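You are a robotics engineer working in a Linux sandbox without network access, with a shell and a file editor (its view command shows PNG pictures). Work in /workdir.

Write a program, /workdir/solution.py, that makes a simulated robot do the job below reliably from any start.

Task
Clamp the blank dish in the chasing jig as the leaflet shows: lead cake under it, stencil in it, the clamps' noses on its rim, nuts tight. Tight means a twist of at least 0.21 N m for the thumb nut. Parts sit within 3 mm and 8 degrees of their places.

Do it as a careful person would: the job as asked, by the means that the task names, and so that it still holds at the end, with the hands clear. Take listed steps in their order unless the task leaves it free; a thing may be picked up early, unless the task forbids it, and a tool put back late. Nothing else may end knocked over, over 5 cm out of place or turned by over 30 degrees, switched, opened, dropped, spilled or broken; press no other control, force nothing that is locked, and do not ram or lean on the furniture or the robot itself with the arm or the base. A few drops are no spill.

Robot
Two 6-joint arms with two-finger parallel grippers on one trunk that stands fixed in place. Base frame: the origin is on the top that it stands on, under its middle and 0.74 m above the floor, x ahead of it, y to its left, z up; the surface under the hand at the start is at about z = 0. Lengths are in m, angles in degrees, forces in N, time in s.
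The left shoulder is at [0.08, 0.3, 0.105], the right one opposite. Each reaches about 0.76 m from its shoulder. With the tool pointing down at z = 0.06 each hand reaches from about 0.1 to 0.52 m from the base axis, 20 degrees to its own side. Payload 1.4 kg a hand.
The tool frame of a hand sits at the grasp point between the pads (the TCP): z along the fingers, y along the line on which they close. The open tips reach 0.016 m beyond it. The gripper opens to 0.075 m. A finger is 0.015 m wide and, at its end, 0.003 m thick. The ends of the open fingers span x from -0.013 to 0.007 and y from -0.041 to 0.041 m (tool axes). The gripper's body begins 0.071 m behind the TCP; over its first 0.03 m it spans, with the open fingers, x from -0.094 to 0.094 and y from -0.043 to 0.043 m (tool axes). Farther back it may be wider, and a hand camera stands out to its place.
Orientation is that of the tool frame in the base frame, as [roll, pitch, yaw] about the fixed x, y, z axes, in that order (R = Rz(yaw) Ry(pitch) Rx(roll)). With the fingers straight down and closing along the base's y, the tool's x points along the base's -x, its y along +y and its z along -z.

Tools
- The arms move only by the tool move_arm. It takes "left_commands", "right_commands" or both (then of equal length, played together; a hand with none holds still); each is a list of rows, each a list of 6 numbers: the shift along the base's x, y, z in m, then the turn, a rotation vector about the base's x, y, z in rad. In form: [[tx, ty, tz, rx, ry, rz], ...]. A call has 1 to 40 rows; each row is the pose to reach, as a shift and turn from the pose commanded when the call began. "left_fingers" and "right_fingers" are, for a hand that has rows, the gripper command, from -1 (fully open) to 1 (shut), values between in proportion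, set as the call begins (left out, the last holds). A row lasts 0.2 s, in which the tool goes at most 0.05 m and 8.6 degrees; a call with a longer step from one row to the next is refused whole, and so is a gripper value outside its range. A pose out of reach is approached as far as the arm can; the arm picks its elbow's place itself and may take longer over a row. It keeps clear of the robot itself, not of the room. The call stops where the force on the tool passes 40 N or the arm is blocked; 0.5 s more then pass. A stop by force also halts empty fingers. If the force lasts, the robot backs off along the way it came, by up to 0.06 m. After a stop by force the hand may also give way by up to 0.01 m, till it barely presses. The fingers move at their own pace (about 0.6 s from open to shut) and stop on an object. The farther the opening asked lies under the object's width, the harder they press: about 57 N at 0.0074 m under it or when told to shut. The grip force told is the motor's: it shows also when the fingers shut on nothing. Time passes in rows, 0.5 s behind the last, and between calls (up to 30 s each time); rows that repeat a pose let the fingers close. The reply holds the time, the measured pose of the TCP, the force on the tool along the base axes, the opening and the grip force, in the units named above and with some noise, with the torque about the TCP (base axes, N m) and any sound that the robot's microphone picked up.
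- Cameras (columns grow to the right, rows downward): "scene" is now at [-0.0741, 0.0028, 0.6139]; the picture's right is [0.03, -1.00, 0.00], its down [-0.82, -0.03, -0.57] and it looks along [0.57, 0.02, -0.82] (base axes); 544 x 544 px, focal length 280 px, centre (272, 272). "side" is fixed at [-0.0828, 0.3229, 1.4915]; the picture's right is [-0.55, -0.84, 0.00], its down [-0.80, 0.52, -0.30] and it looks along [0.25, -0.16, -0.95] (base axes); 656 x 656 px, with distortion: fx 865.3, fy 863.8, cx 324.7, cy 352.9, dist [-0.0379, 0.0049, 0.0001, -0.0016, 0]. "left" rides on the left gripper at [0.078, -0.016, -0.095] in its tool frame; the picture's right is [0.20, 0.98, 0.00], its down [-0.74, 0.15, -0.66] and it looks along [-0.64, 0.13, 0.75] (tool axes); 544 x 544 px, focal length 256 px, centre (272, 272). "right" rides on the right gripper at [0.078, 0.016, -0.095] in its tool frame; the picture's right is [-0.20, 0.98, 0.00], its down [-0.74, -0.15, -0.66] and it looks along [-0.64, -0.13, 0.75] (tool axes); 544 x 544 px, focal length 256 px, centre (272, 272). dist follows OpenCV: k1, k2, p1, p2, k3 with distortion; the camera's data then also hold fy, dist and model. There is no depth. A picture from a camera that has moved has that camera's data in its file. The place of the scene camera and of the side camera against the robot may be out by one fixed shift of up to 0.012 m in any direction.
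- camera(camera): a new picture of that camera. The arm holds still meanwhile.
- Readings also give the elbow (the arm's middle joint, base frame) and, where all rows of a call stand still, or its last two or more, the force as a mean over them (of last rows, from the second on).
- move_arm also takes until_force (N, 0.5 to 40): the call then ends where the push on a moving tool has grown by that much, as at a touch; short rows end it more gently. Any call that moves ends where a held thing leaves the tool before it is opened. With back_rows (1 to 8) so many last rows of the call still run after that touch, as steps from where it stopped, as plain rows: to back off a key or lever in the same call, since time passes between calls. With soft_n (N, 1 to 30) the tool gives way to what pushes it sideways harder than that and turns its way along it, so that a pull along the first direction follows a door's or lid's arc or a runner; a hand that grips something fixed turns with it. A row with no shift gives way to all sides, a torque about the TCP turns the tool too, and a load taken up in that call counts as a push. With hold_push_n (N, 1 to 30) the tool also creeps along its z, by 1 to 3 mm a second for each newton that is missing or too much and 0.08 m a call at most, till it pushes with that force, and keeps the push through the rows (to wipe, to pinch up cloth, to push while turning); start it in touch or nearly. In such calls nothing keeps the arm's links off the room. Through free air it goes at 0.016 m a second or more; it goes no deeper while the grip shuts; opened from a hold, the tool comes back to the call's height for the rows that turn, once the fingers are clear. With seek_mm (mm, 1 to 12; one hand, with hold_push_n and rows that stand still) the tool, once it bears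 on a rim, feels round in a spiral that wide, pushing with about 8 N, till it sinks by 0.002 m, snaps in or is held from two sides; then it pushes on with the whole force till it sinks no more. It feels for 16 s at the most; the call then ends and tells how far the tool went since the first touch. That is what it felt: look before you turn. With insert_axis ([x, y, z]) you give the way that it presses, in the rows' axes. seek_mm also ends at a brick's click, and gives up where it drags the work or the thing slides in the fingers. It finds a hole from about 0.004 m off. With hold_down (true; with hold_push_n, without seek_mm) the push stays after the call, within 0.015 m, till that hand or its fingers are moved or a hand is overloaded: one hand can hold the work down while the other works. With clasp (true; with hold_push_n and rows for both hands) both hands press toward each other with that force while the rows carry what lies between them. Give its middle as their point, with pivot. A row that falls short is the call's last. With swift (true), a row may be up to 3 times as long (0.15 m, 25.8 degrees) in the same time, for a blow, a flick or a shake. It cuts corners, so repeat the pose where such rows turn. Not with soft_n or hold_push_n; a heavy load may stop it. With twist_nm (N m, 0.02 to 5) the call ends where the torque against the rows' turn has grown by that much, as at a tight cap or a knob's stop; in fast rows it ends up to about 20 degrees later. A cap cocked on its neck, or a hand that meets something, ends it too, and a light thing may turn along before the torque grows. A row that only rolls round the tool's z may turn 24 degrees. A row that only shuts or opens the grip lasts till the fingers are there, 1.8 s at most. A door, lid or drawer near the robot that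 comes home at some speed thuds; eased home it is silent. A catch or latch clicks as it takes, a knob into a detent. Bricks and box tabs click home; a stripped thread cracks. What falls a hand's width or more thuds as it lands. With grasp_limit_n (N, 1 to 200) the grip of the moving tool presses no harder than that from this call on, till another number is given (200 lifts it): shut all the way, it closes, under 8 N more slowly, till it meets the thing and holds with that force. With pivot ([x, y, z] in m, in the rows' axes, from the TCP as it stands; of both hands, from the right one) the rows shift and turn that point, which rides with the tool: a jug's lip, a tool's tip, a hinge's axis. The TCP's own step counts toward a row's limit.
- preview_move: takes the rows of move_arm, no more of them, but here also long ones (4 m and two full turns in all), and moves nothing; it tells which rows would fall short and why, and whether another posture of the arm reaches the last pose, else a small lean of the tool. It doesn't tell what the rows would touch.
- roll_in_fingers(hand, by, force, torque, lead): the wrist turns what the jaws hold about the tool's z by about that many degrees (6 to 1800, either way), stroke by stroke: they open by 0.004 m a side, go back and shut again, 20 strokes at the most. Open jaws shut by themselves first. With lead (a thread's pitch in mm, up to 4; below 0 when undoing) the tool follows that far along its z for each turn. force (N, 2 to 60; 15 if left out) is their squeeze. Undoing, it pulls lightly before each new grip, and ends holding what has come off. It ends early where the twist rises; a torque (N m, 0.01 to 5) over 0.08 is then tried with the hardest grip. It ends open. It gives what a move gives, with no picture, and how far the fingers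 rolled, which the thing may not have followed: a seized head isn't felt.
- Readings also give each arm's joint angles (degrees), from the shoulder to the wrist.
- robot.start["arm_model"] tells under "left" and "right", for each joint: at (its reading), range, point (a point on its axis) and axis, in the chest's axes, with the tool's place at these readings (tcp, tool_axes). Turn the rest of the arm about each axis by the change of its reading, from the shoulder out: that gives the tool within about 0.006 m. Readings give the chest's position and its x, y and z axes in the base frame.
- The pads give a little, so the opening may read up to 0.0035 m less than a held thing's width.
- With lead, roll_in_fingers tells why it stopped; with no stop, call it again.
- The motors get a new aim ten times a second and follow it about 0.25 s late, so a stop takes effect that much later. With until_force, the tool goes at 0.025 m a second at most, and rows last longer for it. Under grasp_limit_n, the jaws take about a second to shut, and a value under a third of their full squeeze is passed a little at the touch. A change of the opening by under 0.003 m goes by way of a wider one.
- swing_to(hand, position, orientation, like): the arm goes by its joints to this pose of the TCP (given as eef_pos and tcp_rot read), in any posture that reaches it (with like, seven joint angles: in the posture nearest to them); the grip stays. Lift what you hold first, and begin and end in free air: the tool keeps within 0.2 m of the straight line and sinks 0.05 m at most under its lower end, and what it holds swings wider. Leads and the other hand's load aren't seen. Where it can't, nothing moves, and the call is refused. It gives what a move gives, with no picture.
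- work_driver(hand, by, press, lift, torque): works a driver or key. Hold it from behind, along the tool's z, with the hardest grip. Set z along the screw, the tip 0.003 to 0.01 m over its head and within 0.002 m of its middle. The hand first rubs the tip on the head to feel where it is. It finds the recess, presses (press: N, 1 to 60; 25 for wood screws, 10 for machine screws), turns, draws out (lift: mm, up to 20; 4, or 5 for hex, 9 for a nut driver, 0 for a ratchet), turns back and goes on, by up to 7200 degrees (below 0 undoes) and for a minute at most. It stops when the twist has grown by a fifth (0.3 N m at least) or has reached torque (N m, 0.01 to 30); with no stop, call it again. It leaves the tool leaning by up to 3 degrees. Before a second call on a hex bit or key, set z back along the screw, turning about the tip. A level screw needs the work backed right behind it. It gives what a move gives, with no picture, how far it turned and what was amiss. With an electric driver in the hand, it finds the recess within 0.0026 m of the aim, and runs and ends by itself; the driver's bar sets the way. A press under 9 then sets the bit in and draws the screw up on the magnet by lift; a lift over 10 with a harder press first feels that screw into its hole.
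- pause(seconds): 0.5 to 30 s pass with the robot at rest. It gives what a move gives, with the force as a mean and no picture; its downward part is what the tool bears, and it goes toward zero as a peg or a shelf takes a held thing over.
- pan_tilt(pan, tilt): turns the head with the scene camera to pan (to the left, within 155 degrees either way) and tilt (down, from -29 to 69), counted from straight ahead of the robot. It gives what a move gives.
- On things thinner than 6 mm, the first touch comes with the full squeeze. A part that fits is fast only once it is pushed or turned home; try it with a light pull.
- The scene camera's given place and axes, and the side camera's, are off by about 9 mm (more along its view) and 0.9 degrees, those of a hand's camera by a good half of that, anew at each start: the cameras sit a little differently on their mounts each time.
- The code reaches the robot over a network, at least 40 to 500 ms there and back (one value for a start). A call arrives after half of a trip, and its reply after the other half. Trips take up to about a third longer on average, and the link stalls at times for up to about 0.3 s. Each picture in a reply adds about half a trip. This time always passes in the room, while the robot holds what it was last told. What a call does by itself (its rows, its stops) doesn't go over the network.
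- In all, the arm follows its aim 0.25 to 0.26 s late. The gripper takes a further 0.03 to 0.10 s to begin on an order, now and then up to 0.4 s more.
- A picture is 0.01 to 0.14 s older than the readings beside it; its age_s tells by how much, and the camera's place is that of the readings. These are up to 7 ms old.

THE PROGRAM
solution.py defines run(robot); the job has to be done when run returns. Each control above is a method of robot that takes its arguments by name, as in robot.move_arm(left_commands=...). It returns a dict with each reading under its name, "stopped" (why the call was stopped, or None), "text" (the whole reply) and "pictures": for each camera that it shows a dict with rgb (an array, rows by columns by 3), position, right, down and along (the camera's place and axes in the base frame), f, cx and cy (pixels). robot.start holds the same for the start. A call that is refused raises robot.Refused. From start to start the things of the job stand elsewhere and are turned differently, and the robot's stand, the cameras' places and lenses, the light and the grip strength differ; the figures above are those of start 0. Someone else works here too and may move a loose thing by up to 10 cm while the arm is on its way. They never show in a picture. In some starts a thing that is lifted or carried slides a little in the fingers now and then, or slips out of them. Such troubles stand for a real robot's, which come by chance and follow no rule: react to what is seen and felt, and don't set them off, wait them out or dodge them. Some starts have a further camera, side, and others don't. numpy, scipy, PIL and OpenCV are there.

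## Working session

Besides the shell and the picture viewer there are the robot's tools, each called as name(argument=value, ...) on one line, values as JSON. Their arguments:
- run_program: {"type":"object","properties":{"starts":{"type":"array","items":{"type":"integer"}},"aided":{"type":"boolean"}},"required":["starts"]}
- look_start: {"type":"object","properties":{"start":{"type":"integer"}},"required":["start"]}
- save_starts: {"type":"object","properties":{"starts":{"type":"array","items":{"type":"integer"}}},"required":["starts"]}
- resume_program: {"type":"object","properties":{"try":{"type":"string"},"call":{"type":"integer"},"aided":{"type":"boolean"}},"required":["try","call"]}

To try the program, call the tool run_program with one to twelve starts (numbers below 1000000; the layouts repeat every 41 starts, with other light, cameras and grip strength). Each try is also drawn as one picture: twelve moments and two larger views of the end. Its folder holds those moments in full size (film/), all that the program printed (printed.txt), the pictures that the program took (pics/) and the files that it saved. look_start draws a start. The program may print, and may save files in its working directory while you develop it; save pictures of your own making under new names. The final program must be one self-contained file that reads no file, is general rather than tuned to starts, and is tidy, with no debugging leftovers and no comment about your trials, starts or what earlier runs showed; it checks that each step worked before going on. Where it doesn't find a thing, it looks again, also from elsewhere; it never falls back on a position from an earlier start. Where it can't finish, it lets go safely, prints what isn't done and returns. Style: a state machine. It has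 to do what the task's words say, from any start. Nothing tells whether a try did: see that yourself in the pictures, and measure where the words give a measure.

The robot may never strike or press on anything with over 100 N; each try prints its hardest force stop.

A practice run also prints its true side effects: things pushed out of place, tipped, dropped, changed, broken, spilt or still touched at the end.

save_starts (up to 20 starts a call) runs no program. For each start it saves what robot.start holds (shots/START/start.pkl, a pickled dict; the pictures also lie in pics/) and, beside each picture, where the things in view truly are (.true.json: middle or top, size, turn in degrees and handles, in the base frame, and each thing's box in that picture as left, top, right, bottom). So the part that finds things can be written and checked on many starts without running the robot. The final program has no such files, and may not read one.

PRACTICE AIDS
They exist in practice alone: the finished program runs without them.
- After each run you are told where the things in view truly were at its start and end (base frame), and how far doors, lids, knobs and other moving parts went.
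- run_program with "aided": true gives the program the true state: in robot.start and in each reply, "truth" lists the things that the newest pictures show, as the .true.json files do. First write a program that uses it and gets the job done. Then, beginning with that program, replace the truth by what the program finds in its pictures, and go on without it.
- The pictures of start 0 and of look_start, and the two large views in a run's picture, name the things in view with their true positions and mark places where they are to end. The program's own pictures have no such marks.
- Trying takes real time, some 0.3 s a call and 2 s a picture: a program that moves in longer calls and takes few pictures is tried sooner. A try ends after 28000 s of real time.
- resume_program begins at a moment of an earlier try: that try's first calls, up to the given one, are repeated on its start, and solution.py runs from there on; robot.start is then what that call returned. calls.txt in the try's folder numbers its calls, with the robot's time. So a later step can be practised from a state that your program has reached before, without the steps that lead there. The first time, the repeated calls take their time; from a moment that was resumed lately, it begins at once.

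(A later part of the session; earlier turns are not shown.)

```bash
cd /workdir && wc -l src/*.py exp/head.py && cat src/j_job.py
```

```text
   116 src/a_geometry.py
   186 src/b_shapes.py
   179 src/c_vision.py
   331 src/d_arm.py
    41 src/e_calib.py
   139 src/f_space.py
   108 src/g_find.py
   204 src/h_plan.py
    99 src/i_world.py
   539 src/j_job.py
    36 exp/head.py
  1978 total
# ---------------------------------------------------------------- the job

WEIGHTS = {'cake': 3.8, 'dish': 2.9, 'stencil': 0.7, 'clamp': 0.7, 'nut': 0.7}
# How far above its seat a part has to be in line with it, and how far from its seat it may end.
ENTRIES = {'cake': 4 * MM, 'dish': -1 * MM, 'stencil': -1 * MM, 'clamp': 30 * MM, 'nut': 10 * MM}
LEEWAYS = {'cake': 2.3 * MM, 'dish': 1.9 * MM, 'stencil': 1.9 * MM, 'clamp': 3.0 * MM, 'nut': 3.0 * MM}
# Where to feel for a stud that was missed: along the line of sight, and across it.
FEELS = np.array([(0, 0), (-1.8, 0), (1.8, 0), (0, 1.6), (0, -1.6), (-3.5, 0), (3.5, 0)]) * MM
NUT_TIGHT_HEIGHT, NUT_GRIP_HEIGHT = 68.5 * MM, 75 * MM
TIGHT_TWIST = 0.45
MOST_TROUBLES, MOST_SECONDS = 45, 5400


class Job:
    """The state machine. Each state is a method that returns the next one."""

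    def __init__(self, robot):
        self.link = Link(robot)
        self.arms = [Arm(self.link, name) for name in SIDES]
        self.world = World(self.arms)
        self.gaze, self.scene_error = np.array(robot.start['head pan, tilt']) * DEG, np.eye(4)
        self.arm = self.part = self.hold = self.target = self.step = self.looks = self.first_sight = None
        self.plan, self.hold_quality = NO_PLAN, None
        self.calibrated, self.troubles = False, 0

    def run(self):
        state = self.find_fixtures
        while state:
            try:
                note(self, state.__name__)  #DEV
                state = state()
            except Trouble as trouble:
                print(f'{state.__name__}: {trouble}')
                self.troubles += 1
                state = self.finish if self.troubles > MOST_TROUBLES + 5 else self.recover
        self.report()

    @property
    def exhausted(self):
        return self.troubles > MOST_TROUBLES or self.link.readings['t'] > MOST_SECONDS

    # ------------------------------------------------------------ states

    def find_fixtures(self):
        """Finds the jig and the leaflet with the head's camera, moving the arms aside if they hide them."""
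        world = self.world
        for postures, pan in (((), 0), (((0, TUCKED), (120, TUCKED), (120, AT_EASE)), 0), ((), 25), ((), -25),
                              (((120, TUCKED), (50, TUCKED)), 0)):
            for (swing, posture), arm in itertools.product(postures, self.arms):
                world.parking[arm] = np.r_[swing * SIDES[arm.name] * DEG, posture]
                self.park(arm)
            view = self.link.scene(self.gaze[0] + pan * DEG, self.gaze[1])
            world.jig = world.leaflet = None
            view = view.without([outline_of(block) for block in world.fixtures() + world.limbs()])
            jig = find_jig(view)
            leaflet = find_leaflet(view, level(jig.pose)) if jig.quality > 0.55 else NO_FIT
            note(self, 'fixtures', show(jig.pose), jig.quality, show(leaflet.pose), leaflet.quality, jig.count, leaflet.count)  #DEV
            if leaflet.quality > 0.85 and leaflet.count > 55:
                world.jig, world.leaflet = (flat(*fit.pose[:2, 3], yaw_of(fit.pose)) for fit in (jig, leaflet))
                self.first_sight = view.pose, level(jig.pose)
                return self.calibrate
        raise Trouble('the jig or the leaflet is not to be seen')

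    def calibrate(self):
        """Looks at the jig from several postures of each arm to learn where the hands truly are."""
        world = self.world
        calibration = Calibration(self.arms, world.jig)
        self.stand_aside(AT_EASE, 120)
        for arm in sorted(self.arms, key=lambda a: np.linalg.norm(base_of(a.name) - world.jig[:3, 3])):
            options = viewpoints(self.space(arm), world.jig[:3, 3] + 20 * MM * UP, 0.22, 0.40)
            used, good = [], 0
            while good < 4 and len(used) < 8 and len(options):
                if used:
                    scores = np.linalg.norm((options[:, None] - used) * [2, 1.5, 1, 1.3, 1.5, 0.6], axis=2).min(1)
                else:
                    scores = -posture_cost(options)
                distances = np.linalg.norm(arm.pose_at(options)[:, :3, 3] - world.jig[:3, 3], axis=1)
                used.append(options[np.argmax(scores - 3 * distances)])
                self.travel(arm, used[-1])
                view = arm.look()
                fit = view.hunt(JIG, calibration.jig, 30 if good else 56,
                                np.repeat((8 * MM, 2 * DEG) if good else (15 * MM, 4 * DEG), 3), 0.7)
                note(self, 'view', view.index, np.round(used[-1] / DEG), show(fit.pose), round(fit.quality, 2), fit.count)  #DEV
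                if fit.quality > 0.52 and fit.count > 120:
                    calibration.add(arm, view, fit)
                    good += 1
            note(self, arm.name, arm.errors[:6] / DEG, arm.errors[6:] / MM, show(inv(MOUNTS[arm.name]) @ arm.mount), arm.mount_quality)  #DEV
            if good < 2:
                raise Trouble(f'the {arm.name} camera does not find the jig')
        note(self, 'jig', show(calibration.jig), [show(inv(calibration.jig) @ a.pose_at(q) @ a.mount @ s) for a, q, s, w in calibration.sightings])  #DEV
        world.jig, world.leaflet = calibration.jig, calibration.jig @ inv(world.jig) @ world.leaflet
        eye, seen = self.first_sight
        self.scene_error, self.calibrated = inv(eye) @ world.jig @ inv(seen) @ eye, True
        return self.survey

    def survey(self):
        """Finds the parts with the head's camera, with the arms in two postures so that they hide nothing."""
        world = self.world
        world.parts = [part for part in world.parts if part.seat is not None or resting(part.pose)[2, 3] > 0]
        for posture, swing in ((TUCKED, 75), (AT_EASE, 120)):
            self.stand_aside(posture, swing)
            for pan in (-40, 40):
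                world.take_in(self.scene(pan * DEG, 60 * DEG))
        note(self, inventory(self))  #DEV
        return self.choose

    def choose(self):
        """Takes the leaflet's next open step and the part that suits it best."""
        world = self.world
        self.step = next((index for index in range(len(SEATS)) if not world.seated(index)), None)
        if self.exhausted:
            return self.finish
        if self.step is None:
            self.part = min(world.parts, key=lambda part: part.tightenings if part.kind == 'nut' and part.seat else 9)
            return self.tighten if self.part.tightenings < 2 else self.finish
        parts = world.loose(SEATS[self.step].kind)
        misplaced = [part for part in parts if apart(part.pose, world.jig @ self.goal()) < 30 * MM]
        self.plan = NO_PLAN
        for part in misplaced or sorted(parts, key=lambda part: len(part.failures) - 3 * min(part.quality, 0.8)):
            self.part, self.plan = part, self.plan_for(part)
            if self.plan.arm:
                return self.approach
        return self.search

    def search(self):
        """Takes one more look around for the part that is wanted."""
        self.looks = self.looks or self.ways_to_look()
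        look = next(self.looks, None)
        if look is None:
            print(f'No {SEATS[self.step].kind} was found that can be picked up.')
            return self.finish
        look()
        note(self, inventory(self))  #DEV
        return self.choose

    def approach(self):
        """Hovers over the part and plans anew from what the hand's camera shows there."""
        world, part = self.world, self.part
        for _ in range(4):
            plan = self.plan
            arm = self.arm = plan.arm
            note(self, 'plan', part.kind, arm.name, show(plan.tool), round(plan.cost, 1), plan.grip.width, plan.spot is not None and show(plan.spot))  #DEV
            self.travel(arm, arm.need(backed(plan.tool, HOVER)), FULL_OPENING)
            view = arm.look()
            if not world.locate(view, part, 35 * MM):
                note(self, 'not located', view.index)  #DEV
                world.parts.remove(part)
                world.take_in(view, arm)
                return self.choose
            note(self, 'locate', view.index, show(part.pose), off_truth(self, part.kind, part.pose))  #DEV
            world.take_in(view, arm, part)
            self.plan = self.plan_for(part)
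            if self.plan.arm is None:
                return self.choose
            change = untwist(inv(plan.tool) @ self.plan.tool)
            if self.plan.arm is arm and np.linalg.norm(change[:3]) < 15 * MM and np.linalg.norm(change[3:]) < 20 * DEG:
                return self.grasp if self.plan.grip.width else self.drag
        raise Trouble(f'no grip of the {part.kind} holds up to a close look')

    def drag(self):
        """Presses the shut fingertips on a part that is out of their grip's reach, and draws it nearer."""
        arm, part, tool = self.arm, self.part, self.plan.tool
        shift = (self.plan.spot - resting(part.pose))[:3, 3]
        arm.glide(backed(tool, 10 * MM), opening=0.0)
        arm.settle(raised(tool, 6 * MM), PAD, 2 * MM, 3 * MM, 4)
        arm.glide(raised(tool, -7 * MM), 4 * MM, free=False)
        note(self, 'pressed', show(inv(tool) @ arm.pose), self.link.readings[arm.name + '_contact_force'])  #DEV
        arm.glide(shifted(raised(tool, -7 * MM), shift), 6 * MM, free=False)
        note(self, 'dragged', show(inv(shifted(tool, shift)) @ arm.pose), self.link.readings[arm.name + '_contact_force'])  #DEV
        arm.glide(raised(arm.pose, 15 * MM), 6 * MM, free=False)
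        arm.glide(backed(shifted(tool, shift), HOVER), opening=FULL_OPENING)
        part.pose, part.distance = self.plan.spot, 1.0
        part.failures.append(self.plan)
        self.world.take_in(arm.look(), arm)
        return self.choose

    def grasp(self):
        arm, part, grip = self.arm, self.part, self.plan.grip
        turn = inv(resting(part.pose)) @ self.plan.tool
        near = HEIGHTS[part.kind] + 7 * MM - apply(grip.tool, (0, 0, TIP))[2]
        arm.glide(backed(part.pose @ turn, near), opening=grip.opening)
        if not self.world.locate(arm.look(), part, 8 * MM):
            raise Trouble(f'the {part.kind} is not where it was')
        note(self, 'locate', show(part.pose), off_truth(self, part.kind, part.pose))  #DEV
        tool = part.pose @ turn
        arm.settle(backed(tool, near), PAD, 1.2 * MM)
        arm.glide(tool, 6 * MM, free=False)
        arm.settle(tool, PAD, 2 * MM, 1.8 * MM, 3, free=False)
        offset = untwist(inv(arm.pose) @ tool)
        arm.set_fingers(0)
        note(self, 'shut', np.round(offset * UNITS, 1), arm.width)  #DEV
        if abs(arm.width - grip.width) > 3.5 * MM:
            raise Trouble(f'the fingers did not close on the {part.kind}')
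        self.hold, self.hold_quality = twist(offset * [1, 0, 1, 0, 1, 0]) @ inv(grip.tool), None
        arm.load = (WEIGHTS[part.kind], apply(self.hold, (0, 0, 8 * MM)))
        arm.glide(backed(tool, HOVER), 10 * MM, free=False)
        self.measure_hold(arm.look())
        return self.carry

    def carry(self):
        """Takes the part over its seat, or over a free spot if it has to be gripped anew."""
        world, arm, part, grip = self.world, self.arm, self.part, self.plan.grip
        poses = alike(part.kind, world.jig @ self.goal() if self.plan.spot is None else self.plan.spot)
        costs = holding_costs(arm, [grip], poses, world.blocks(part, arm))[0] \
            + holding_costs(arm, [grip._replace(tool=inv(self.hold))], poses)[0]
        slide = untwist(inv(frame(PAD)) @ self.hold @ grip.tool @ frame(PAD))
        askew = np.linalg.norm(slide[:3]) > 9 * MM or np.linalg.norm(slide[3:]) > 15 * DEG
        self.target = poses[costs.argmin()]
        if not np.isfinite(costs.min()) or (askew and self.plan.spot is None):
            note(self, 'cannot go on', costs.min(), slide * UNITS)  #DEV
            self.target = nearest_spot(world, arm, part, grip)
            self.plan = self.plan._replace(spot=self.target)
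            part.failures.append(self.plan)
        self.travel(arm, arm.need(backed(self.target @ inv(self.hold), HOVER)))
        return self.insert if self.plan.spot is None else self.put_down

    def put_down(self):
        arm, part = self.arm, self.part
        self.measure_hold(arm.look())
        part.relays += 1
        tool = self.target @ inv(self.hold)
        arm.glide(backed(tool, 8 * MM), 10 * MM)
        arm.glide(raised(tool, -3 * MM), 4 * MM, free=False)
        self.release(tool)
        if not self.world.locate(arm.look(), part, 15 * MM):
            self.world.parts.remove(part)
        return self.choose

    def insert(self):
        """Lines the part up with its seat as one picture shows both, and lowers it."""
        arm, part, kind, jig = self.arm, self.part, self.part.kind, self.world.jig
        seat, entry = inv(jig) @ self.target, ENTRIES[kind]
        for attempt in range(4):
            view = arm.look()
            jig = self.measure_jig(view, jig)
            self.measure_hold(view, jig)
            sight = unit((part.pose - view.pose)[:3, 3] * [1, 1, 0])
            tool = shifted(jig @ seat @ inv(self.hold), FEELS[part.misses % len(FEELS)] @ [sight, np.cross(UP, sight)])
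            poised = arm.pose_at(arm.dipped(arm.need(raised(tool, entry)), min(-5 * MM, entry - 7 * MM)))
            miss = apply(poised, self.hold[:3, 3]) - part.pose[:3, 3]
            note(self, 'miss', np.round(miss / MM, 1))  #DEV
            if attempt == 3 or (np.linalg.norm(miss[:2]) < 0.8 * MM and abs(miss[2]) < 4 * MM):
                break
            if miss[2] < -10 * MM:
                arm.glide(raised(poised, 3 * MM), 8 * MM)
            arm.settle(poised, self.hold[:3, 3], 0.5 * MM if attempt else 1.5 * MM)
        if np.linalg.norm(miss[:2]) > 3 * MM:
            raise Trouble(f'the {kind} does not come to stand over its seat')

        def height():
            return (inv(jig @ seat) @ arm.pose @ self.hold)[2, 3]

        arm.follow([arm.dipped(arm.joints, height() - max(entry - 8 * MM, -3 * MM))], False, stride=3 * MM)
        note(self, 'dipped', show(inv(jig @ seat) @ arm.pose @ self.hold))  #DEV
        if kind in ('clamp', 'nut'):
            arm.glide(raised(tool, max(entry - 16 * MM, -4 * MM)), 4 * MM, free=False)
            note(self, 'lower', show(inv(jig @ seat) @ arm.pose @ self.hold))  #DEV
            if height() > entry - 4.5 * MM:
                note(self, 'MISSED', part.misses)  #DEV
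                part.misses += 1
                arm.glide(raised(poised, 3 * MM), 6 * MM, free=False)
                if part.misses % len(FEELS):
                    return self.insert
                raise Trouble(f'the {kind} does not go onto the stud')
        if kind == 'clamp':
            arm.glide(raised(tool, -4 * MM), 4 * MM, free=False)
            note(self, 'down', show(inv(jig @ seat) @ arm.pose @ self.hold))  #DEV
            for turn in (3, 6):
                if height() > 2 * MM:
                    arm.follow([arm.need(jig @ seat @ flat(0, 0, side * turn * DEG, -5 * MM) @ inv(self.hold))
                                for side in (1, -1, 0)], False, turn=2 * DEG)
        note(self, 'home', show(inv(jig @ seat) @ arm.pose @ self.hold))  #DEV
        self.release(tool)
        part.pose = self.target
        return self.inspect

    def inspect(self):
        """Checks that the part sits in its place, if need be from a second side."""
        world, arm, part, seat = self.world, self.arm, self.part, self.goal()
        leeway = LEEWAYS[part.kind] + min(len(part.failures), 3) * 0.2 * MM
        place = apply(world.jig, seat[:3, 3])
        for attempt in range(2):
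            if attempt or steepness(arm.pose @ arm.mount, place) < 0.6:
                self.face(arm, place, 0.15, 0.22)
            view = arm.look()
            offset, quality = self.measure_seat(view, part, seat, (2.5 * MM, 0.7 * MM, 0.8 * DEG, 4 * DEG))
            askew = part.kind == 'clamp' and abs(yaw_of(offset)) > 6 * DEG
            if quality > 0.5 and np.linalg.norm(offset[:2, 3]) < leeway and abs(offset[2, 3]) < 3 * MM and not askew:
                part.pose, part.seat, self.looks = world.jig @ seat @ flat(*offset[:2, 3]), self.step, None
                return self.choose
        offset, quality = self.measure_seat(view, part, seat, (8 * MM, 4 * MM, 4 * DEG, 12 * DEG))
        part.pose = level(world.jig @ seat @ offset)
        if quality < SURE:
            world.parts.remove(part)
            self.looks = self.ways_to_look(part.pose[:3, 3])
        raise Trouble(f'the {part.kind} does not sit in its place')

    def tighten(self):
        """Screws a nut down stroke by stroke until it resists."""
        world, nut = self.world, self.part
        stud = STUDS[nut.seat % 3]
        arm, grip, turns = plan_stroke(world, nut, apply(world.jig @ stud, NUT_GRIP_HEIGHT * UP))
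        self.arm, self.plan = arm, Plan(0, arm, grip, None, None)
        note(self, arm.name, len(turns), show(grip.tool))  #DEV

        def tools(jig, headings, height=0.0):
            return frame(apply(jig @ stud, (NUT_GRIP_HEIGHT + height) * UP), rz(headings)) @ grip.tool

        self.travel(arm, arm.need(tools(world.jig, turns[0], 28 * MM)), FULL_OPENING)
        jig = self.measure_jig(arm.look(), world.jig)
        arm.set_fingers(grip.opening)
        arm.settle(tools(jig, turns[0], 22 * MM), PAD, 1.5 * MM)
        arm.glide(tools(jig, turns[0]), 6 * MM)
        for _ in range(int(10 * 2 * np.pi / (turns[0] - turns[-1]))):
            arm.settle(tools(jig, turns[0]), PAD, 1.5 * MM, rounds=4)
            arm.set_fingers(0)
            if abs(arm.width - grip.width) > 3.5 * MM:
                raise Trouble('the fingers did not close on the nut')
            tight = self.turn_nut(arm, nut, [arm.need(tool) for tool in tools(jig, turns, -1.5 * MM)])
            arm.follow([arm.joints], False, rest=1)
            arm.set_fingers(grip.opening)
            if tight or SHORT:  #DEV
                break  #DEV
            if tight:
                break
            arm.follow([arm.need(tool) for tool in tools(jig, turns[::-1])], False)
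        else:
            raise Trouble('the nut turns without getting tight')
        arm.glide(raised(arm.pose, 25 * MM), free=False)
        arm.set_fingers(FULL_OPENING)
        seat = raised(stud, NUT_TIGHT_HEIGHT)
        nut.pose = world.jig @ seat
        offset, quality = self.measure_seat(arm.look(), nut, seat, (1 * MM, 4 * MM, 1 * DEG, 0))
        if SHORT: nut.tightenings = 2; return self.choose  #DEV
        if quality > 0.5 and offset[2, 3] > 3.5 * MM:
            raise Trouble('the nut resists before it is down')
        nut.tightenings += 1
        return self.choose

    def recover(self):
        """Gets the hand clear after a trouble and finds where to go on."""
        arm, part = self.arm, self.part
        if self.hold is not None and arm.width < self.plan.grip.width - 3.5 * MM:
            print(f'The {part.kind} has slipped out.')
            self.world.parts.remove(part)
            self.looks = self.ways_to_look(arm.pose[:3, 3] * [1, 1, 0])
            self.hold = arm.load = None
        if part is not None:
            part.failures.append(self.plan)
        if arm is not None:
            if self.hold is None and self.plan.arm is arm:
                arm.follow([arm.joints], False, opening=max(self.plan.grip.opening, arm.width), rest=4)
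            self.rise(arm)
        if self.hold is not None:
            if len(part.failures) % 3 == 0 or self.exhausted:
                self.plan = self.plan._replace(spot=nearest_spot(self.world, arm, part, self.plan.grip))
            return self.carry
        if self.exhausted:
            return self.finish
        return self.choose if self.calibrated else self.find_fixtures

    def finish(self):
        """Sets down what a hand may still hold, and parks the arms."""
        arm = self.arm
        if self.hold is not None:
            with contextlib.suppress(Trouble):
                arm.glide(raised(arm.pose, -(arm.pose @ self.hold)[2, 3]), 5 * MM, free=False, until_force=15)
            with contextlib.suppress(Trouble):
                self.release(arm.pose)
        for arm in self.arms:
            with contextlib.suppress(Trouble):
                self.park(arm)

    def report(self):
        parts = [self.world.seated(index) for index in range(len(SEATS))]
        missing = [f'a {seat.kind} is not in its place' for seat, part in zip(SEATS, parts) if part is None]
        missing += ['a nut is not tight' for part in parts if part and part.kind == 'nut' and not part.tightenings]
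        print('Not done: ' + '; '.join(missing) + '.' if missing else 'The dish is clamped in the jig.')

    # ------------------------------------------------------------ moving

    def space(self, arm, opening=FULL_OPENING):
        if self.hold is None or arm is not self.arm:
            return Space(arm, self.world.blocks(mover=arm), opening)
        points = SHAPES[self.part.kind].rows[:, :3]
        points = apply(self.hold, points[::len(points) // 70 + 1])
        return Space(arm, self.world.blocks(self.part, arm), arm.width, np.c_[points, np.zeros(len(points))])

    def travel(self, arm, q, opening=None):
        for other in self.arms:
            if other is not arm:
                self.park(other)
        arm.recover_aim()
        arm.follow(self.space(arm).route(q), opening=opening, stride=35 * MM if self.hold is None else 22 * MM)

    def stand_aside(self, posture, swing):
        """Parks both arms as near to that posture and swing as the room allows."""
        for arm in self.arms:
            self.park(arm)
        for arm in self.arms:
            options = np.array([np.r_[(swing + extra) * SIDES[arm.name] * DEG, joints]
                                for joints in (posture, TUCKED) for extra in (0, 15, -15, -30, -50, -70)])
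            self.world.parking[arm] = options[np.argmax(np.minimum(self.space(arm).room(options), 30 * MM))]
            self.park(arm)

    def park(self, arm):
        if np.abs(arm.joints - self.world.parking[arm]).max() > 4 * DEG:
            arm.recover_aim()
            arm.follow(self.space(arm).route(self.world.parking[arm]))

    def face(self, arm, place, near, far):
        """Turns the hand's camera on a place."""
        options = viewpoints(self.space(arm), place, near, far)
        costs = posture_cost(options) + np.abs(options - arm.joints).sum(1) \
            - 8 * steepness(arm.pose_at(options) @ arm.mount, place)
        if len(options):
            self.travel(arm, options[costs.argmin()], FULL_OPENING)

    def rise(self, arm):
        """Lifts the hand straight off what it is near to."""
        for height in (45 * MM, 25 * MM, 10 * MM):
            if arm.pose[2, 3] < 0.13 and usable(arm.joints_for(backed(arm.pose, height)), DEG):
                with contextlib.suppress(Trouble):
                    arm.glide(backed(arm.pose, height), 8 * MM, free=False)
                break

    def release(self, tool):
        arm = self.arm
        self.part.pose = level(arm.pose @ self.hold)
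        if self.plan.spot is not None:
            self.part.pose[2, 3] = 0.0
        arm.load = None
        arm.follow([arm.joints], False, rest=1)
        self.hold = None
        arm.set_fingers(self.plan.grip.opening)
        arm.glide(backed(tool, 25 * MM), 8 * MM, free=False)
        arm.glide(backed(tool, HOVER), opening=FULL_OPENING)

    def turn_nut(self, arm, nut, path):
        """Turns along the path, in steps that shorten as the nut nears its seat; tells whether it got tight."""
        twist_now, path = 0.0, path[1:]
        while path and twist_now < TIGHT_TWIST:
            near = nut.turned > 1700 * DEG
            count = 1 if twist_now > 0.15 else 2 if nut.tightenings else 3 if near else len(path)
            steps, path = path[:count], path[count:]
            arm.follow(steps, False)
            nut.turned += len(steps) * STROKE_STEP
            reading = self.link.readings[arm.name + '_torque'][2]
            if not near:
                nut.idle.append(reading)
            twist_now = reading - np.clip(np.median(nut.idle), 0.05, 0.3)
            TORQUES.append((round(nut.turned / DEG), reading, round(arm.width / MM, 1)))  #DEV
        note(self, 'stroke', *TORQUES); TORQUES.clear()  #DEV
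        return twist_now >= TIGHT_TWIST

    # ------------------------------------------------------------ looking and planning

    def goal(self):
        """The open step's seat in the jig; the stencil's goes halfway along with the dish."""
        kind, seat = SEATS[self.step]
        if kind == 'stencil':
            return shifted(seat, (inv(self.world.jig) @ self.world.seated(1).pose)[:3, 3] * [0.5, 0.5, 0])
        return seat

    def plan_for(self, part):
        plan = plan_move(self.world, part, self.world.jig @ self.goal())
        if plan.cost > 35 and len(part.failures) < 8:
            plan = min(plan, plan_drag(self.world, part), key=lambda option: option.cost)
        return plan

    def ways_to_look(self, lost_at=None):
        def with_hand(place):
            arm = self.arm = min(self.arms, key=lambda a: np.linalg.norm(base_of(a.name) - place))
            self.face(arm, place, 0.22, 0.34)
            self.world.take_in(arm.look(), arm)

        side = -1 if SEATS[self.step].kind in ('clamp', 'nut') else 1
        for _ in range(2):
            if lost_at is not None:
                yield partial(with_hand, lost_at)
            yield self.survey
            for y, x in itertools.product((0.2, 0.42, 0.0, -0.2, -0.42), (-0.22, -0.02, 0.18)):
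                yield partial(with_hand, apply(self.world.jig, (x, side * y, 0)))

    def scene(self, pan, tilt):
        """A picture of the head's camera, with its pose put right by where it shows the jig."""
        world, view = self.world, self.link.scene(pan, tilt)
        told, view.pose = view.pose, view.pose @ self.scene_error
        fit = world.screened(view.without([outline_of(block) for block in MAST + world.limbs()]), None).search(
            JIG, [world.jig], 12, np.repeat((8 * MM, 0.4 * DEG), 3))
        note(self, 'scene', view.index, show(inv(world.jig) @ fit.pose), round(fit.quality, 2), fit.count, round(fit.share, 2))  #DEV
        if fit.quality > 0.5 and fit.share > 0.6:
            view.pose = world.jig @ inv(fit.pose) @ view.pose
            self.scene_error = inv(told) @ view.pose
        return view

    def measure_hold(self, view, jig=None):
        """Finds how the part lies between the fingers; once known, it changes only on good evidence."""
        kind, pad = self.part.kind, frame(PAD)
        if abs(self.arm.width - self.plan.grip.width) > 3.5 * MM:
            raise Trouble(f'the {kind} is not held as it was')
        view = self.world.screened(view, self.part, jig)
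        loose = 2.5 * DEG if kind == 'dish' else 0.7 * DEG
        shape, prior = SHAPES[kind].moved(inv(pad) @ self.hold), view.tool @ pad
        spread = np.array([3 * MM, 0.8 * MM, 3 * MM, loose, 4 * DEG, loose])
        fit = NO_FIT if self.hold_quality is None else view.fit(shape, prior, spread / 4, (2, 2, 2))
        for span, scale, least in ((12, 1.0, 0.85 * (self.hold_quality or 1)), (30, 2.5, SURE)):
            if fit.quality < least:
                found = view.hunt(shape, prior, span, scale * spread, 0.65)
                fit = found if found.quality > fit.quality + 0.1 * scale else fit
        change = inv(prior) @ fit.pose
        note(self, 'hold', view.index, show(change), round(fit.quality, 2), fit.count, off_truth(self, kind, fit.pose @ inv(pad) @ self.hold))  #DEV
        if fit.quality > SURE:
            self.hold, self.hold_quality = pad @ change @ inv(pad) @ self.hold, fit.quality
        self.part.pose = view.tool @ self.hold

    def measure_jig(self, view, jig):
        fit = self.world.screened(view, None).hunt(JIG, jig, 8, np.repeat((3 * MM, 0.6 * DEG), 3), 0.55)
        note(self, 'jig', view.index, show(inv(self.world.jig) @ fit.pose), round(fit.quality, 2), fit.count)  #DEV
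        return fit.pose if fit.quality > 0.35 else jig

    def measure_seat(self, view, part, seat, spread):
        """How a part stands to its seat, and how sure that is; spread is sideways, in height, in tilt and in turn."""
        jig = self.measure_jig(view, self.world.jig)
        fit = self.world.screened(view, part, jig).hunt(
            SHAPES[part.kind], jig @ seat, view.span(jig @ seat, 2 * max(spread[:2])),
            np.array(spread_of(part.kind, *spread)), 0.6)
        note(self, 'seated', show(inv(jig @ seat) @ fit.pose), round(fit.quality, 2), fit.count, truth_of(self, part.kind, part.pose))  #DEV
        return inv(jig @ seat) @ fit.pose, fit.quality


def run(robot):
    job = Job(robot)
    try:  #DEV
        job.run()  #DEV
    finally:  #DEV
        dump(job)  #DEV
    return  #DEV
    job.run()
```

```bash
cd /workdir && cat src/d_arm.py && cat exp/head.py && cat mk.sh
```

```text
# ---------------------------------------------------------------- arms

SIDES = {'left': 1.0, 'right': -1.0}
SHOULDER, UPPER_ARM, FOREARM, WRIST = 0.02, 0.264, np.hypot(0.06, 0.245), 0.074
BEND = np.arctan2(0.06, 0.245)
TOOL = np.array([0.044, 0.0, 0.1663])
LOWEST = np.array([-148, -88, 17, -88, -88, -118]) * DEG
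HIGHEST = np.array([148, 118, 175, 88, 88, 118]) * DEG
MOUNTS = {'left': twist([0.0779, -0.0162, -0.095, -0.5998, -0.48814, 1.30365]),
          'right': twist([0.0779, 0.0162, -0.095, -0.51513, -0.63265, 1.68977])}
STIFFNESS = np.array([80.0, 80.0, 80.0, 10.0, 10.0, 10.0])
FRICTION = np.array([0.4, 1.0, 0.85, 0.75, 0.65, 0.6]) * DEG
LEVERS = np.array([0.4, 0.4, 0.35, 0.25, 0.18, 0.1])
TUCKED, AT_EASE = np.array([[-32, 106, 80, 0, 0], [10, 75, 80, 0, 0]]) * DEG
FULL_OPENING = 75 * MM
GRIPPER_ROW = 385


def base_of(name):
    return np.array([0.06, 0.3 * SIDES[name], 0.105])


def link_frames(name, q):
    """Frames at the shoulder, the elbow, the forearm's end, the wrist and the TCP."""
    swing = frame(base_of(name), rz(q[..., 0]))
    shoulder = swing @ frame((SHOULDER, 0, 0), ry(q[..., 1]))
    elbow = shoulder @ frame((0, 0, UPPER_ARM), ry(q[..., 2]))
    forearm = elbow @ frame((-0.06, 0, 0.245), ry(q[..., 3]))
    wrist = forearm @ frame((0, 0, WRIST), rx(q[..., 4]) @ rz(q[..., 5]))
    return shoulder, elbow, forearm, wrist, wrist @ frame(TOOL)


def forward(name, q):
    return link_frames(name, q)[-1]


def inverse(name, pose):
    """The joints for a pose or an array of poses; beyond its reach the arm is stretched out."""
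    x, y, z = np.moveaxis(apply(pose, -TOOL) - base_of(name), -1, 0)
    swing = np.arctan2(y, x)
    axes = rz(-swing) @ pose[..., :3, :3]
    pitch = np.arctan2(axes[..., 0, 2], axes[..., 2, 2]) % (2 * np.pi)
    out, up = np.hypot(x, y) - SHOULDER - WRIST * np.sin(pitch), z - WRIST * np.cos(pitch)
    cosine = np.clip((out * out + up * up - UPPER_ARM ** 2 - FOREARM ** 2) / (2 * UPPER_ARM * FOREARM), -1, 1)
    elbow = np.arccos(cosine)
    shoulder = np.arctan2(out, up) - np.arctan2(FOREARM * np.sin(elbow), UPPER_ARM + FOREARM * cosine)
    return np.stack([swing, shoulder, elbow + BEND, pitch - shoulder - elbow - BEND,
                     np.arcsin(np.clip(-axes[..., 1, 2], -1, 1)), np.arctan2(axes[..., 1, 0], axes[..., 1, 1])], -1)


def droop(q):
    """How far the links' weight bends the joints beyond what their motors read."""
    pitch = q[..., 1:4].sum(-1)
    upper, fore, hand = np.sin([q[..., 1], q[..., 1] + q[..., 2] - BEND, pitch])
    return np.stack([0 * hand, 0.4 * upper + 0.23 * fore, 0.39 * fore + 0.1 * hand, 0.72 * hand,
                     0.54 * np.sin(q[..., 4]) * np.cos(pitch), 0 * hand], -1) * DEG


def usable(q, margin=3 * DEG):
    """Whether joints are within their ranges, with the wrist clear of the base's axis."""
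    out = SHOULDER + UPPER_ARM * np.sin(q[..., 1]) + FOREARM * np.sin(q[..., 1] + q[..., 2] - BEND) \
        + WRIST * np.sin(q[..., 1:4].sum(-1))
    return np.all((q > LOWEST + margin) & (q < HIGHEST - margin), -1) & (out > 50 * MM)


def balls_along(a, b, radius, count):
    return np.c_[np.linspace(a, b, count), np.broadcast_to(radius, count)] * MM


@lru_cache(None)
def hand_balls(name, opening_mm):
    """Balls (x, y, z, radius) that fill the fingers, the gripper's body and the camera."""
    side, balls = SIDES[name], []
    for z in (13, 8, 2, -5, -13, -23, -34, -47, -60):
        front, back, inner, outer = (np.interp(-z, -FINGER[:, 0], column) for column in FINGER.T[1:])
        radius, count = (outer - inner) / 2, 3 + int((front - back) / 15)
        for y in np.array([1, -1]) * (opening_mm / 2 + inner + radius):
            balls.append(balls_along((front - radius, y, z), (back + radius, y, z), radius, count))
    for y in (-22, 22):
        balls.append(balls_along((-72, y, -88), (-16, y, -88), 24, 3))
    balls.append(balls_along((-44, 0, -112), (-44, 0, -140), 42, 2))
    balls.append(balls_along((10, -8 * side, -118), (62, -14 * side, -108), 14, 3))
    balls.append(balls_along((82, -17 * side, -100), (82, -17 * side, -100), 19, 1))
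    return np.vstack(balls)


LINK_BALLS = (balls_along((0, 0, 160), (0, 0, 264), np.array([38, 42, 45, 50]), 4),
              balls_along((-60, 0, 20), (-60, 0, 245), np.array([48, 44, 38, 38, 38, 42]), 6),
              balls_along((0, 0, 74), (-55, 0, 74), 40, 2))


def arm_balls(name, q, hand):
    """Centres and radii of the balls that fill an arm, the hand's first."""
    shoulder, elbow, forearm, _, tool = link_frames(name, q)
    groups = list(zip((tool, shoulder, elbow, forearm), (hand, *LINK_BALLS)))
    return (np.concatenate([apply(pose, balls[:, :3]) for pose, balls in groups], -2),
            np.concatenate([balls[:, 3] for _, balls in groups]))


class Link:
    """Passes calls to the robot and keeps the newest readings."""

    def __init__(self, robot):
        self.robot = robot
        self.readings = robot.start
        self.log = [('start', {}, robot.start, None)]  #DEV

    def call(self, control, **arguments):
        try:
            reply = getattr(self.robot, control)(**arguments)
        except self.robot.Refused as refusal:
            raise Trouble(f'{control} was refused: {refusal}') from None
        if 'left_eef_pos' in reply:
            self.readings = reply
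        self.log.append((control, arguments, {k: v for k, v in reply.items() if k != 'pictures'}, {k: {a: b for a, b in v.items() if a != 'rgb'} for k, v in reply.get('pictures', {}).items()}))  #DEV
        return reply

    def picture(self, camera):
        return self.call('camera', camera=camera)['pictures'][camera]

    def scene(self, pan, tilt):
        self.call('pan_tilt', pan=float(np.clip(pan / DEG, -150, 150)), tilt=float(np.clip(tilt / DEG, 0, 68)))
        view = View(self.picture('scene'))
        view.index = len(self.log) - 1  #DEV
        VIEWS.append(dict(index=view.index, name='scene', pose=view.pose, t=self.readings['t']))  #DEV
        return view


class Arm:
    """One arm with its hand camera.

    Joints are counted as the motors read them. Poses are true ones: the readings with the
    joints' offsets and the base's shift and tilt, all measured with the camera. Commands lead
    the wanted joints by the lag that friction causes, which is learnt on the way.
    """

    def __init__(self, link, name):
        self.link, self.name = link, name
        self.errors = np.zeros(11)
        self.mount = MOUNTS[name]
        self.band, self.bias, self.load = FRICTION.copy(), np.zeros(6), None
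        self.home = self.aim = self.joints
        self.aim_known, self.barred = True, []
        self.mount_quality = 0.0
        picture = link.readings.get('pictures', {}).get(name) or link.picture(name)
        self.picture_shift = picture['position'] - (self.reading @ self.mount)[:3, 3]
        self.measure_mount(picture)

    @property
    def reading(self):
        readings = self.link.readings
        axes = Rotation.from_euler('xyz', readings[self.name + '_tcp_rot'], degrees=True).as_matrix()
        return frame(readings[self.name + '_eef_pos'], axes)

    @property
    def joints(self):
        return inverse(self.name, self.reading)

    @property
    def width(self):
        return max(self.link.readings[self.name + '_gripper_width'], 0.0)

    @property
    def pose(self):
        return self.pose_at(self.joints)

    def stand(self, errors):
        base = frame(base_of(self.name))
        return base @ twist(np.r_[errors[6:], 0]) @ inv(base)

    def offsets(self, q, errors):
        return errors[:6] + droop(q) - droop(self.home)

    def pose_at(self, q, errors=None):
        errors = self.errors if errors is None else errors
        return self.stand(errors) @ forward(self.name, q + self.offsets(q, errors))

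    def joints_for(self, pose):
        q = inverse(self.name, inv(self.stand(self.errors)) @ pose)
        return q - self.offsets(q - self.offsets(q, self.errors), self.errors)

    def need(self, pose):
        q = self.joints_for(pose)
        if not usable(q, 0.3 * DEG):
            raise Trouble(f'the {self.name} arm does not reach {np.round(pose[:3, 3], 3)}')
        return q

    def send(self, aims, opening=None, stride=35 * MM, turn=8 * DEG, rest=2, **options):
        """Takes the command through the given joints."""
        path = [self.aim]
        for aim in aims:
            start, aim = path[-1], np.clip(aim, LOWEST, HIGHEST)
            for count in itertools.count(1):
                steps = [start + (aim - start) * k / count for k in range(count + 1)]
                poses = [forward(self.name, q) for q in steps]
                moves = np.array([untwist(inv(a) @ b) for a, b in zip(poses, poses[1:])])
                if np.linalg.norm(moves[:, :3], axis=1).max() <= stride \
                        and np.linalg.norm(moves[:, 3:], axis=1).max() <= turn:
                    break
            path += steps[1:]
        path = path[1:] + [path[-1]] * rest
        if opening is not None:
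            options[self.name + '_fingers'] = float(np.clip(1 - 2 * opening / FULL_OPENING, -1, 1))
        while path:
            origin, poses = forward(self.name, self.aim), forward(self.name, np.array(path[:40]))
            rows = np.c_[poses[:, :3, 3] - origin[:3, 3], turn_of(poses[:, :3, :3] @ origin[:3, :3].T)]
            rows = list(itertools.takewhile(lambda row: np.linalg.norm(row[3:]) < 170 * DEG, rows.tolist()))
            reply = self.link.call('move_arm', **{self.name + '_commands': rows}, **options)
            short = re.search(r'out of reach.*?row (\d+)', reply['text'])
            if reply['stopped'] or short:
                self.aim, self.aim_known = self.joints + self.sag(self.joints), False
                if short and len(path) > 1:
                    row = int(short[1]) - 1
                    self.barred.append(path[row])
                    self.send(path[max(row - 4, 0):row][:1], rest=1) if row else None
                raise Trouble(f"the {self.name} arm stopped: {reply['stopped'] or 'out of reach'}")
            self.aim, path = path[len(rows) - 1], path[len(rows):]

    def sag(self, q):
        """How far the command has to lead the joints for the hand to stay there without friction."""
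        if self.load is None:
            return self.bias
        weight, centre = self.load
        heights = [apply(self.pose_at(q + step), centre)[2] for step in 1e-5 * np.eye(7, 6)]
        return self.bias + weight * (np.array(heights[:6]) - heights[6]) / 1e-5 / STIFFNESS

    def recover_aim(self):
        """In free air, sets the command to a known pose again after a stop has changed it."""
        if self.aim_known:
            return
        aim = np.clip(self.joints + self.sag(self.joints), LOWEST + DEG, HIGHEST - DEG)
        pose = forward(self.name, aim)
        with contextlib.suppress(Trouble):
            self.link.call('swing_to', hand=self.name, position=pose[:3, 3].tolist(),
                           orientation=Rotation.from_matrix(pose[:3, :3]).as_euler('xyz', degrees=True).tolist(),
                           like=list(self.link.readings[self.name + '_joint angles']))
            self.aim, self.aim_known = aim, True

    def follow(self, goals, free=True, least=0.15 * DEG, extra=0.0, **options):
        """Takes the joints through the goals, each led by its friction in the way it turns."""
        here = start = self.joints
        sense, aims = np.zeros(6), []
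        for goal in goals:
            moving = np.abs(goal - here) > least
            way = np.sign(goal - here) * moving
            if np.any(way != sense):
                aims.append(here + self.sag(here) + way * self.band)
            start, here, sense = here, np.where(moving, goal, here), way
            aims.append(here + self.sag(here) + sense * (self.band + extra))
        self.send(aims, **options)
        if free:
            reached = self.joints
            surplus = self.aim - reached - self.sag(reached) - sense * self.band
            surplus = np.clip(surplus, -0.6 * DEG, 0.6 * DEG) * ((reached - start) * sense > 0.1 * DEG)
            self.bias = self.bias + 0.45 * surplus
            self.band = np.clip(self.band + 0.25 * sense * surplus, 0.4 * FRICTION, 2.2 * FRICTION)

    def glide(self, pose, stride=15 * MM, **options):
        """Goes to the pose in a straight line."""
        start = self.pose
        count = int(np.linalg.norm(pose[:3, 3] - start[:3, 3]) / (20 * MM)) + 1
        goals = [self.need(between(start, pose, k / count)) for k in range(1, count + 1)]
        self.follow(goals, stride=stride, **options)

    def settle(self, pose, point=(0, 0, 0), within=0.6 * MM, upright=2.5 * MM, rounds=14, free=True):
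        """Brings a point that rides with the tool exactly over its place, at last by the wrist alone."""
        goal, place, extra = self.need(pose), apply(pose, point), np.zeros(6)
        for attempt in range(rounds):
            here = self.joints
            miss = place - apply(self.pose, point)
            turn = turn_of(pose[:3, :3] @ self.pose[:3, :3].T)
            step = np.where(np.abs(goal - here) > np.array([0.35, 0.5, 0.4, 9, 9, 9]) * DEG, goal - here, 0)
            if abs(miss[2]) > upright:
                step[1:3] = (goal - here)[1:3]
            print('      settle', attempt, np.round(miss * 1e3, 1), np.round(turn / DEG, 1), np.round((goal - here) / DEG, 2)) if VERBOSE > 1 else None  #DEV
            if attempt > rounds // 2:
                step[:] = 0
            if not step.any() and np.linalg.norm(miss[:2]) < within and abs(turn[2]) < 1.0 * DEG:
                break
            step[3:] = self.wrist_step(here + step, pose, point)
            step *= np.abs(step) > np.array([0.1, 0.1, 0.1, 0.07, 0.1, 0.5]) * DEG
            self.follow([here + step], free, least=1e-6, extra=extra, stride=5 * MM, rest=1)
            extra = (extra + 0.15 * DEG) * (step != 0) * (np.abs(self.joints - here) < 0.07 * DEG)
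        print('    settled', attempt, np.round((place - apply(self.pose, point)) * 1e3, 1), np.round(turn / DEG, 1)) if VERBOSE > 0 else None  #DEV
        return np.linalg.norm((place - apply(self.pose, point))[:2]) < 2 * within

    def dipped(self, q, depth):
        """The joints with the hand lowered by the shoulder alone, which leaves the others' friction at rest."""
        radius = np.linalg.norm((self.pose_at(q)[:3, 3] - base_of(self.name))[:2]) - SHOULDER
        return q + np.eye(6)[1] * depth / radius

    def wrist_step(self, q, pose, point):
        """The turn of the wrist's joints that brings the point over its place and keeps the heading."""
        def miss(joints):
            now = self.pose_at(joints)
            return np.r_[(apply(pose, point) - apply(now, point))[:2], 0.03 * turn_of(pose[:3, :3] @ now[:3, :3].T)]

        rates = np.array([miss(q) - miss(q + step) for step in 1e-5 * np.eye(6)[3:]]).T / 1e-5
        return np.linalg.lstsq(rates, miss(q), rcond=None)[0]

    def set_fingers(self, opening, **options):
        self.send([], opening, rest=4, **options)

    def look(self):
        """A picture of the hand camera, with the gripper masked out."""
        picture = self.link.picture(self.name)
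        q = inverse(self.name, shifted(camera_pose(picture), -self.picture_shift) @ inv(MOUNTS[self.name]))
        if self.mount_quality < 0.85 and self.width > 0.9 * FULL_OPENING:
            self.measure_mount(picture)
        view = View(picture, self.pose_at(q) @ self.mount)
        view.joints, view.tool = q, self.pose_at(q)
        view.blocked[GRIPPER_ROW:] = True
        view.screens = fingers_shape(self.width).moved(view.tool).solids
        view.fingers = [apply(view.tool, np.vstack(pair)) for side in (1, -1)
                        for pair in itertools.pairwise(finger_sections(self.width, side))]
        view.index = len(self.link.log) - 1  #DEV
        VIEWS.append(dict(index=view.index, name=self.name, joints=q, pose=view.pose, mount=self.mount, width=self.width, errors=self.errors.copy(), t=self.link.readings['t']))  #DEV
        return view

    def measure_mount(self, picture):
        """Finds how the camera sits on the hand from how it sees the fingers."""
        view = View(picture, np.eye(4))
        view.blocked[GRIPPER_ROW:] = True
        shape, nominal = fingers_shape(self.width), inv(MOUNTS[self.name])
        spread = (5 * MM,) * 3 + (0.25 * DEG,) * 3
        for x, y in itertools.product((-4 * MM, 0, 4 * MM), repeat=2):
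            fit = view.fit(shape, nominal @ frame((x, y, 0)), spread, (10, 6, 4, 3, 2, 2), nominal)
            if fit.quality > self.mount_quality:
                self.mount, self.mount_quality = inv(fit.pose), fit.quality




import pickle
VERBOSE = 0
SHORT = True
MOST_SECONDS = 1500 if SHORT else 2700
VIEWS, TORQUES, STATES = [], [], []
UNITS = np.r_[[1e3] * 3, [1 / DEG] * 3]
NAMES = {'lead cake': 'cake', 'blank dish': 'dish', 'scale stencil': 'stencil', 'strap clamp': 'clamp', 'thumb nut': 'nut'}
np.set_printoptions(precision=2, suppress=True, linewidth=200)
LOG = []
def show(T): return '%s %s' % (np.round(T[:3, 3] * 1e3, 1), np.round(Rotation.from_matrix(T[:3, :3]).as_euler('xyz', degrees=True), 1))
def note(job, *what):
    LOG.append('%d t%.0f ' % (len(job.link.log) - 1, job.link.readings['t']) + ' '.join(map(str, what)))
    if len(what) == 1 and isinstance(what[0], str):
        w = job.world
        STATES.append(dict(n=len(job.link.log) - 1, state=what[0], jig=w.jig, leaflet=w.leaflet, step=job.step, parts=[dict(p.__dict__, failures=len(p.failures)) for p in w.parts], hold=job.hold, arm=job.arm and job.arm.name, parking={a.name: q for a, q in w.parking.items()}, arms={a.name: {k: copy.copy(v) for k, v in a.__dict__.items() if k != 'link'} for a in job.arms}, scene_error=job.scene_error))
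def off_truth(job, kind, pose):
    t = [t for t in job.link.log[-1][2].get('truth', []) if NAMES.get(t['name']) == kind]
    if not t: return ''
    c = apply(pose, (-0.45 * MM * (kind == 'clamp'), 0, HEIGHTS[kind] / 2))
    t = min(t, key=lambda t: np.linalg.norm(t['centre'] - c))
    return 'off %s yaw %.0f tilt %s' % (np.round((c - t['centre']) * 1e3, 1), wrap(yaw_of(pose) - (t['yaw'] + 180) * DEG) / DEG * (kind == 'clamp'), t['tilt'])
_print = print
def print(*a):
    LOG.append('>> ' + ' '.join(map(str, a))); _print(*a)
def dump(job):
    open('notes.txt', 'w').write('\n'.join(LOG) + '\n')
    pickle.dump(dict(log=job.link.log, views=VIEWS, states=STATES), open('log.pkl', 'wb'))
def truth_of(job, kind, pose):
    t = [t for t in job.link.log[-1][2].get('truth', []) if NAMES.get(t['name']) == kind]
    if not t: return ''
    t = min(t, key=lambda t: np.linalg.norm(t['centre'] - pose[:3, 3]))
    return 'true %s tilt %s' % (np.round(apply(inv(job.world.jig), np.array(t['centre'])) * 1e3, 1), t['tilt'])
def inventory(job):
    return ' '.join('%s(%.0f,%.0f q%.2f)' % (p.kind[:2], *p.pose[:2, 3] / MM, p.quality) for p in sorted(job.world.parts, key=lambda p: p.kind) if p.seat is None)
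#!/bin/bash
cd /workdir; cat src/[a-z]_*.py exp/head.py "$@" > solution.py; python3 -m py_compile solution.py
```

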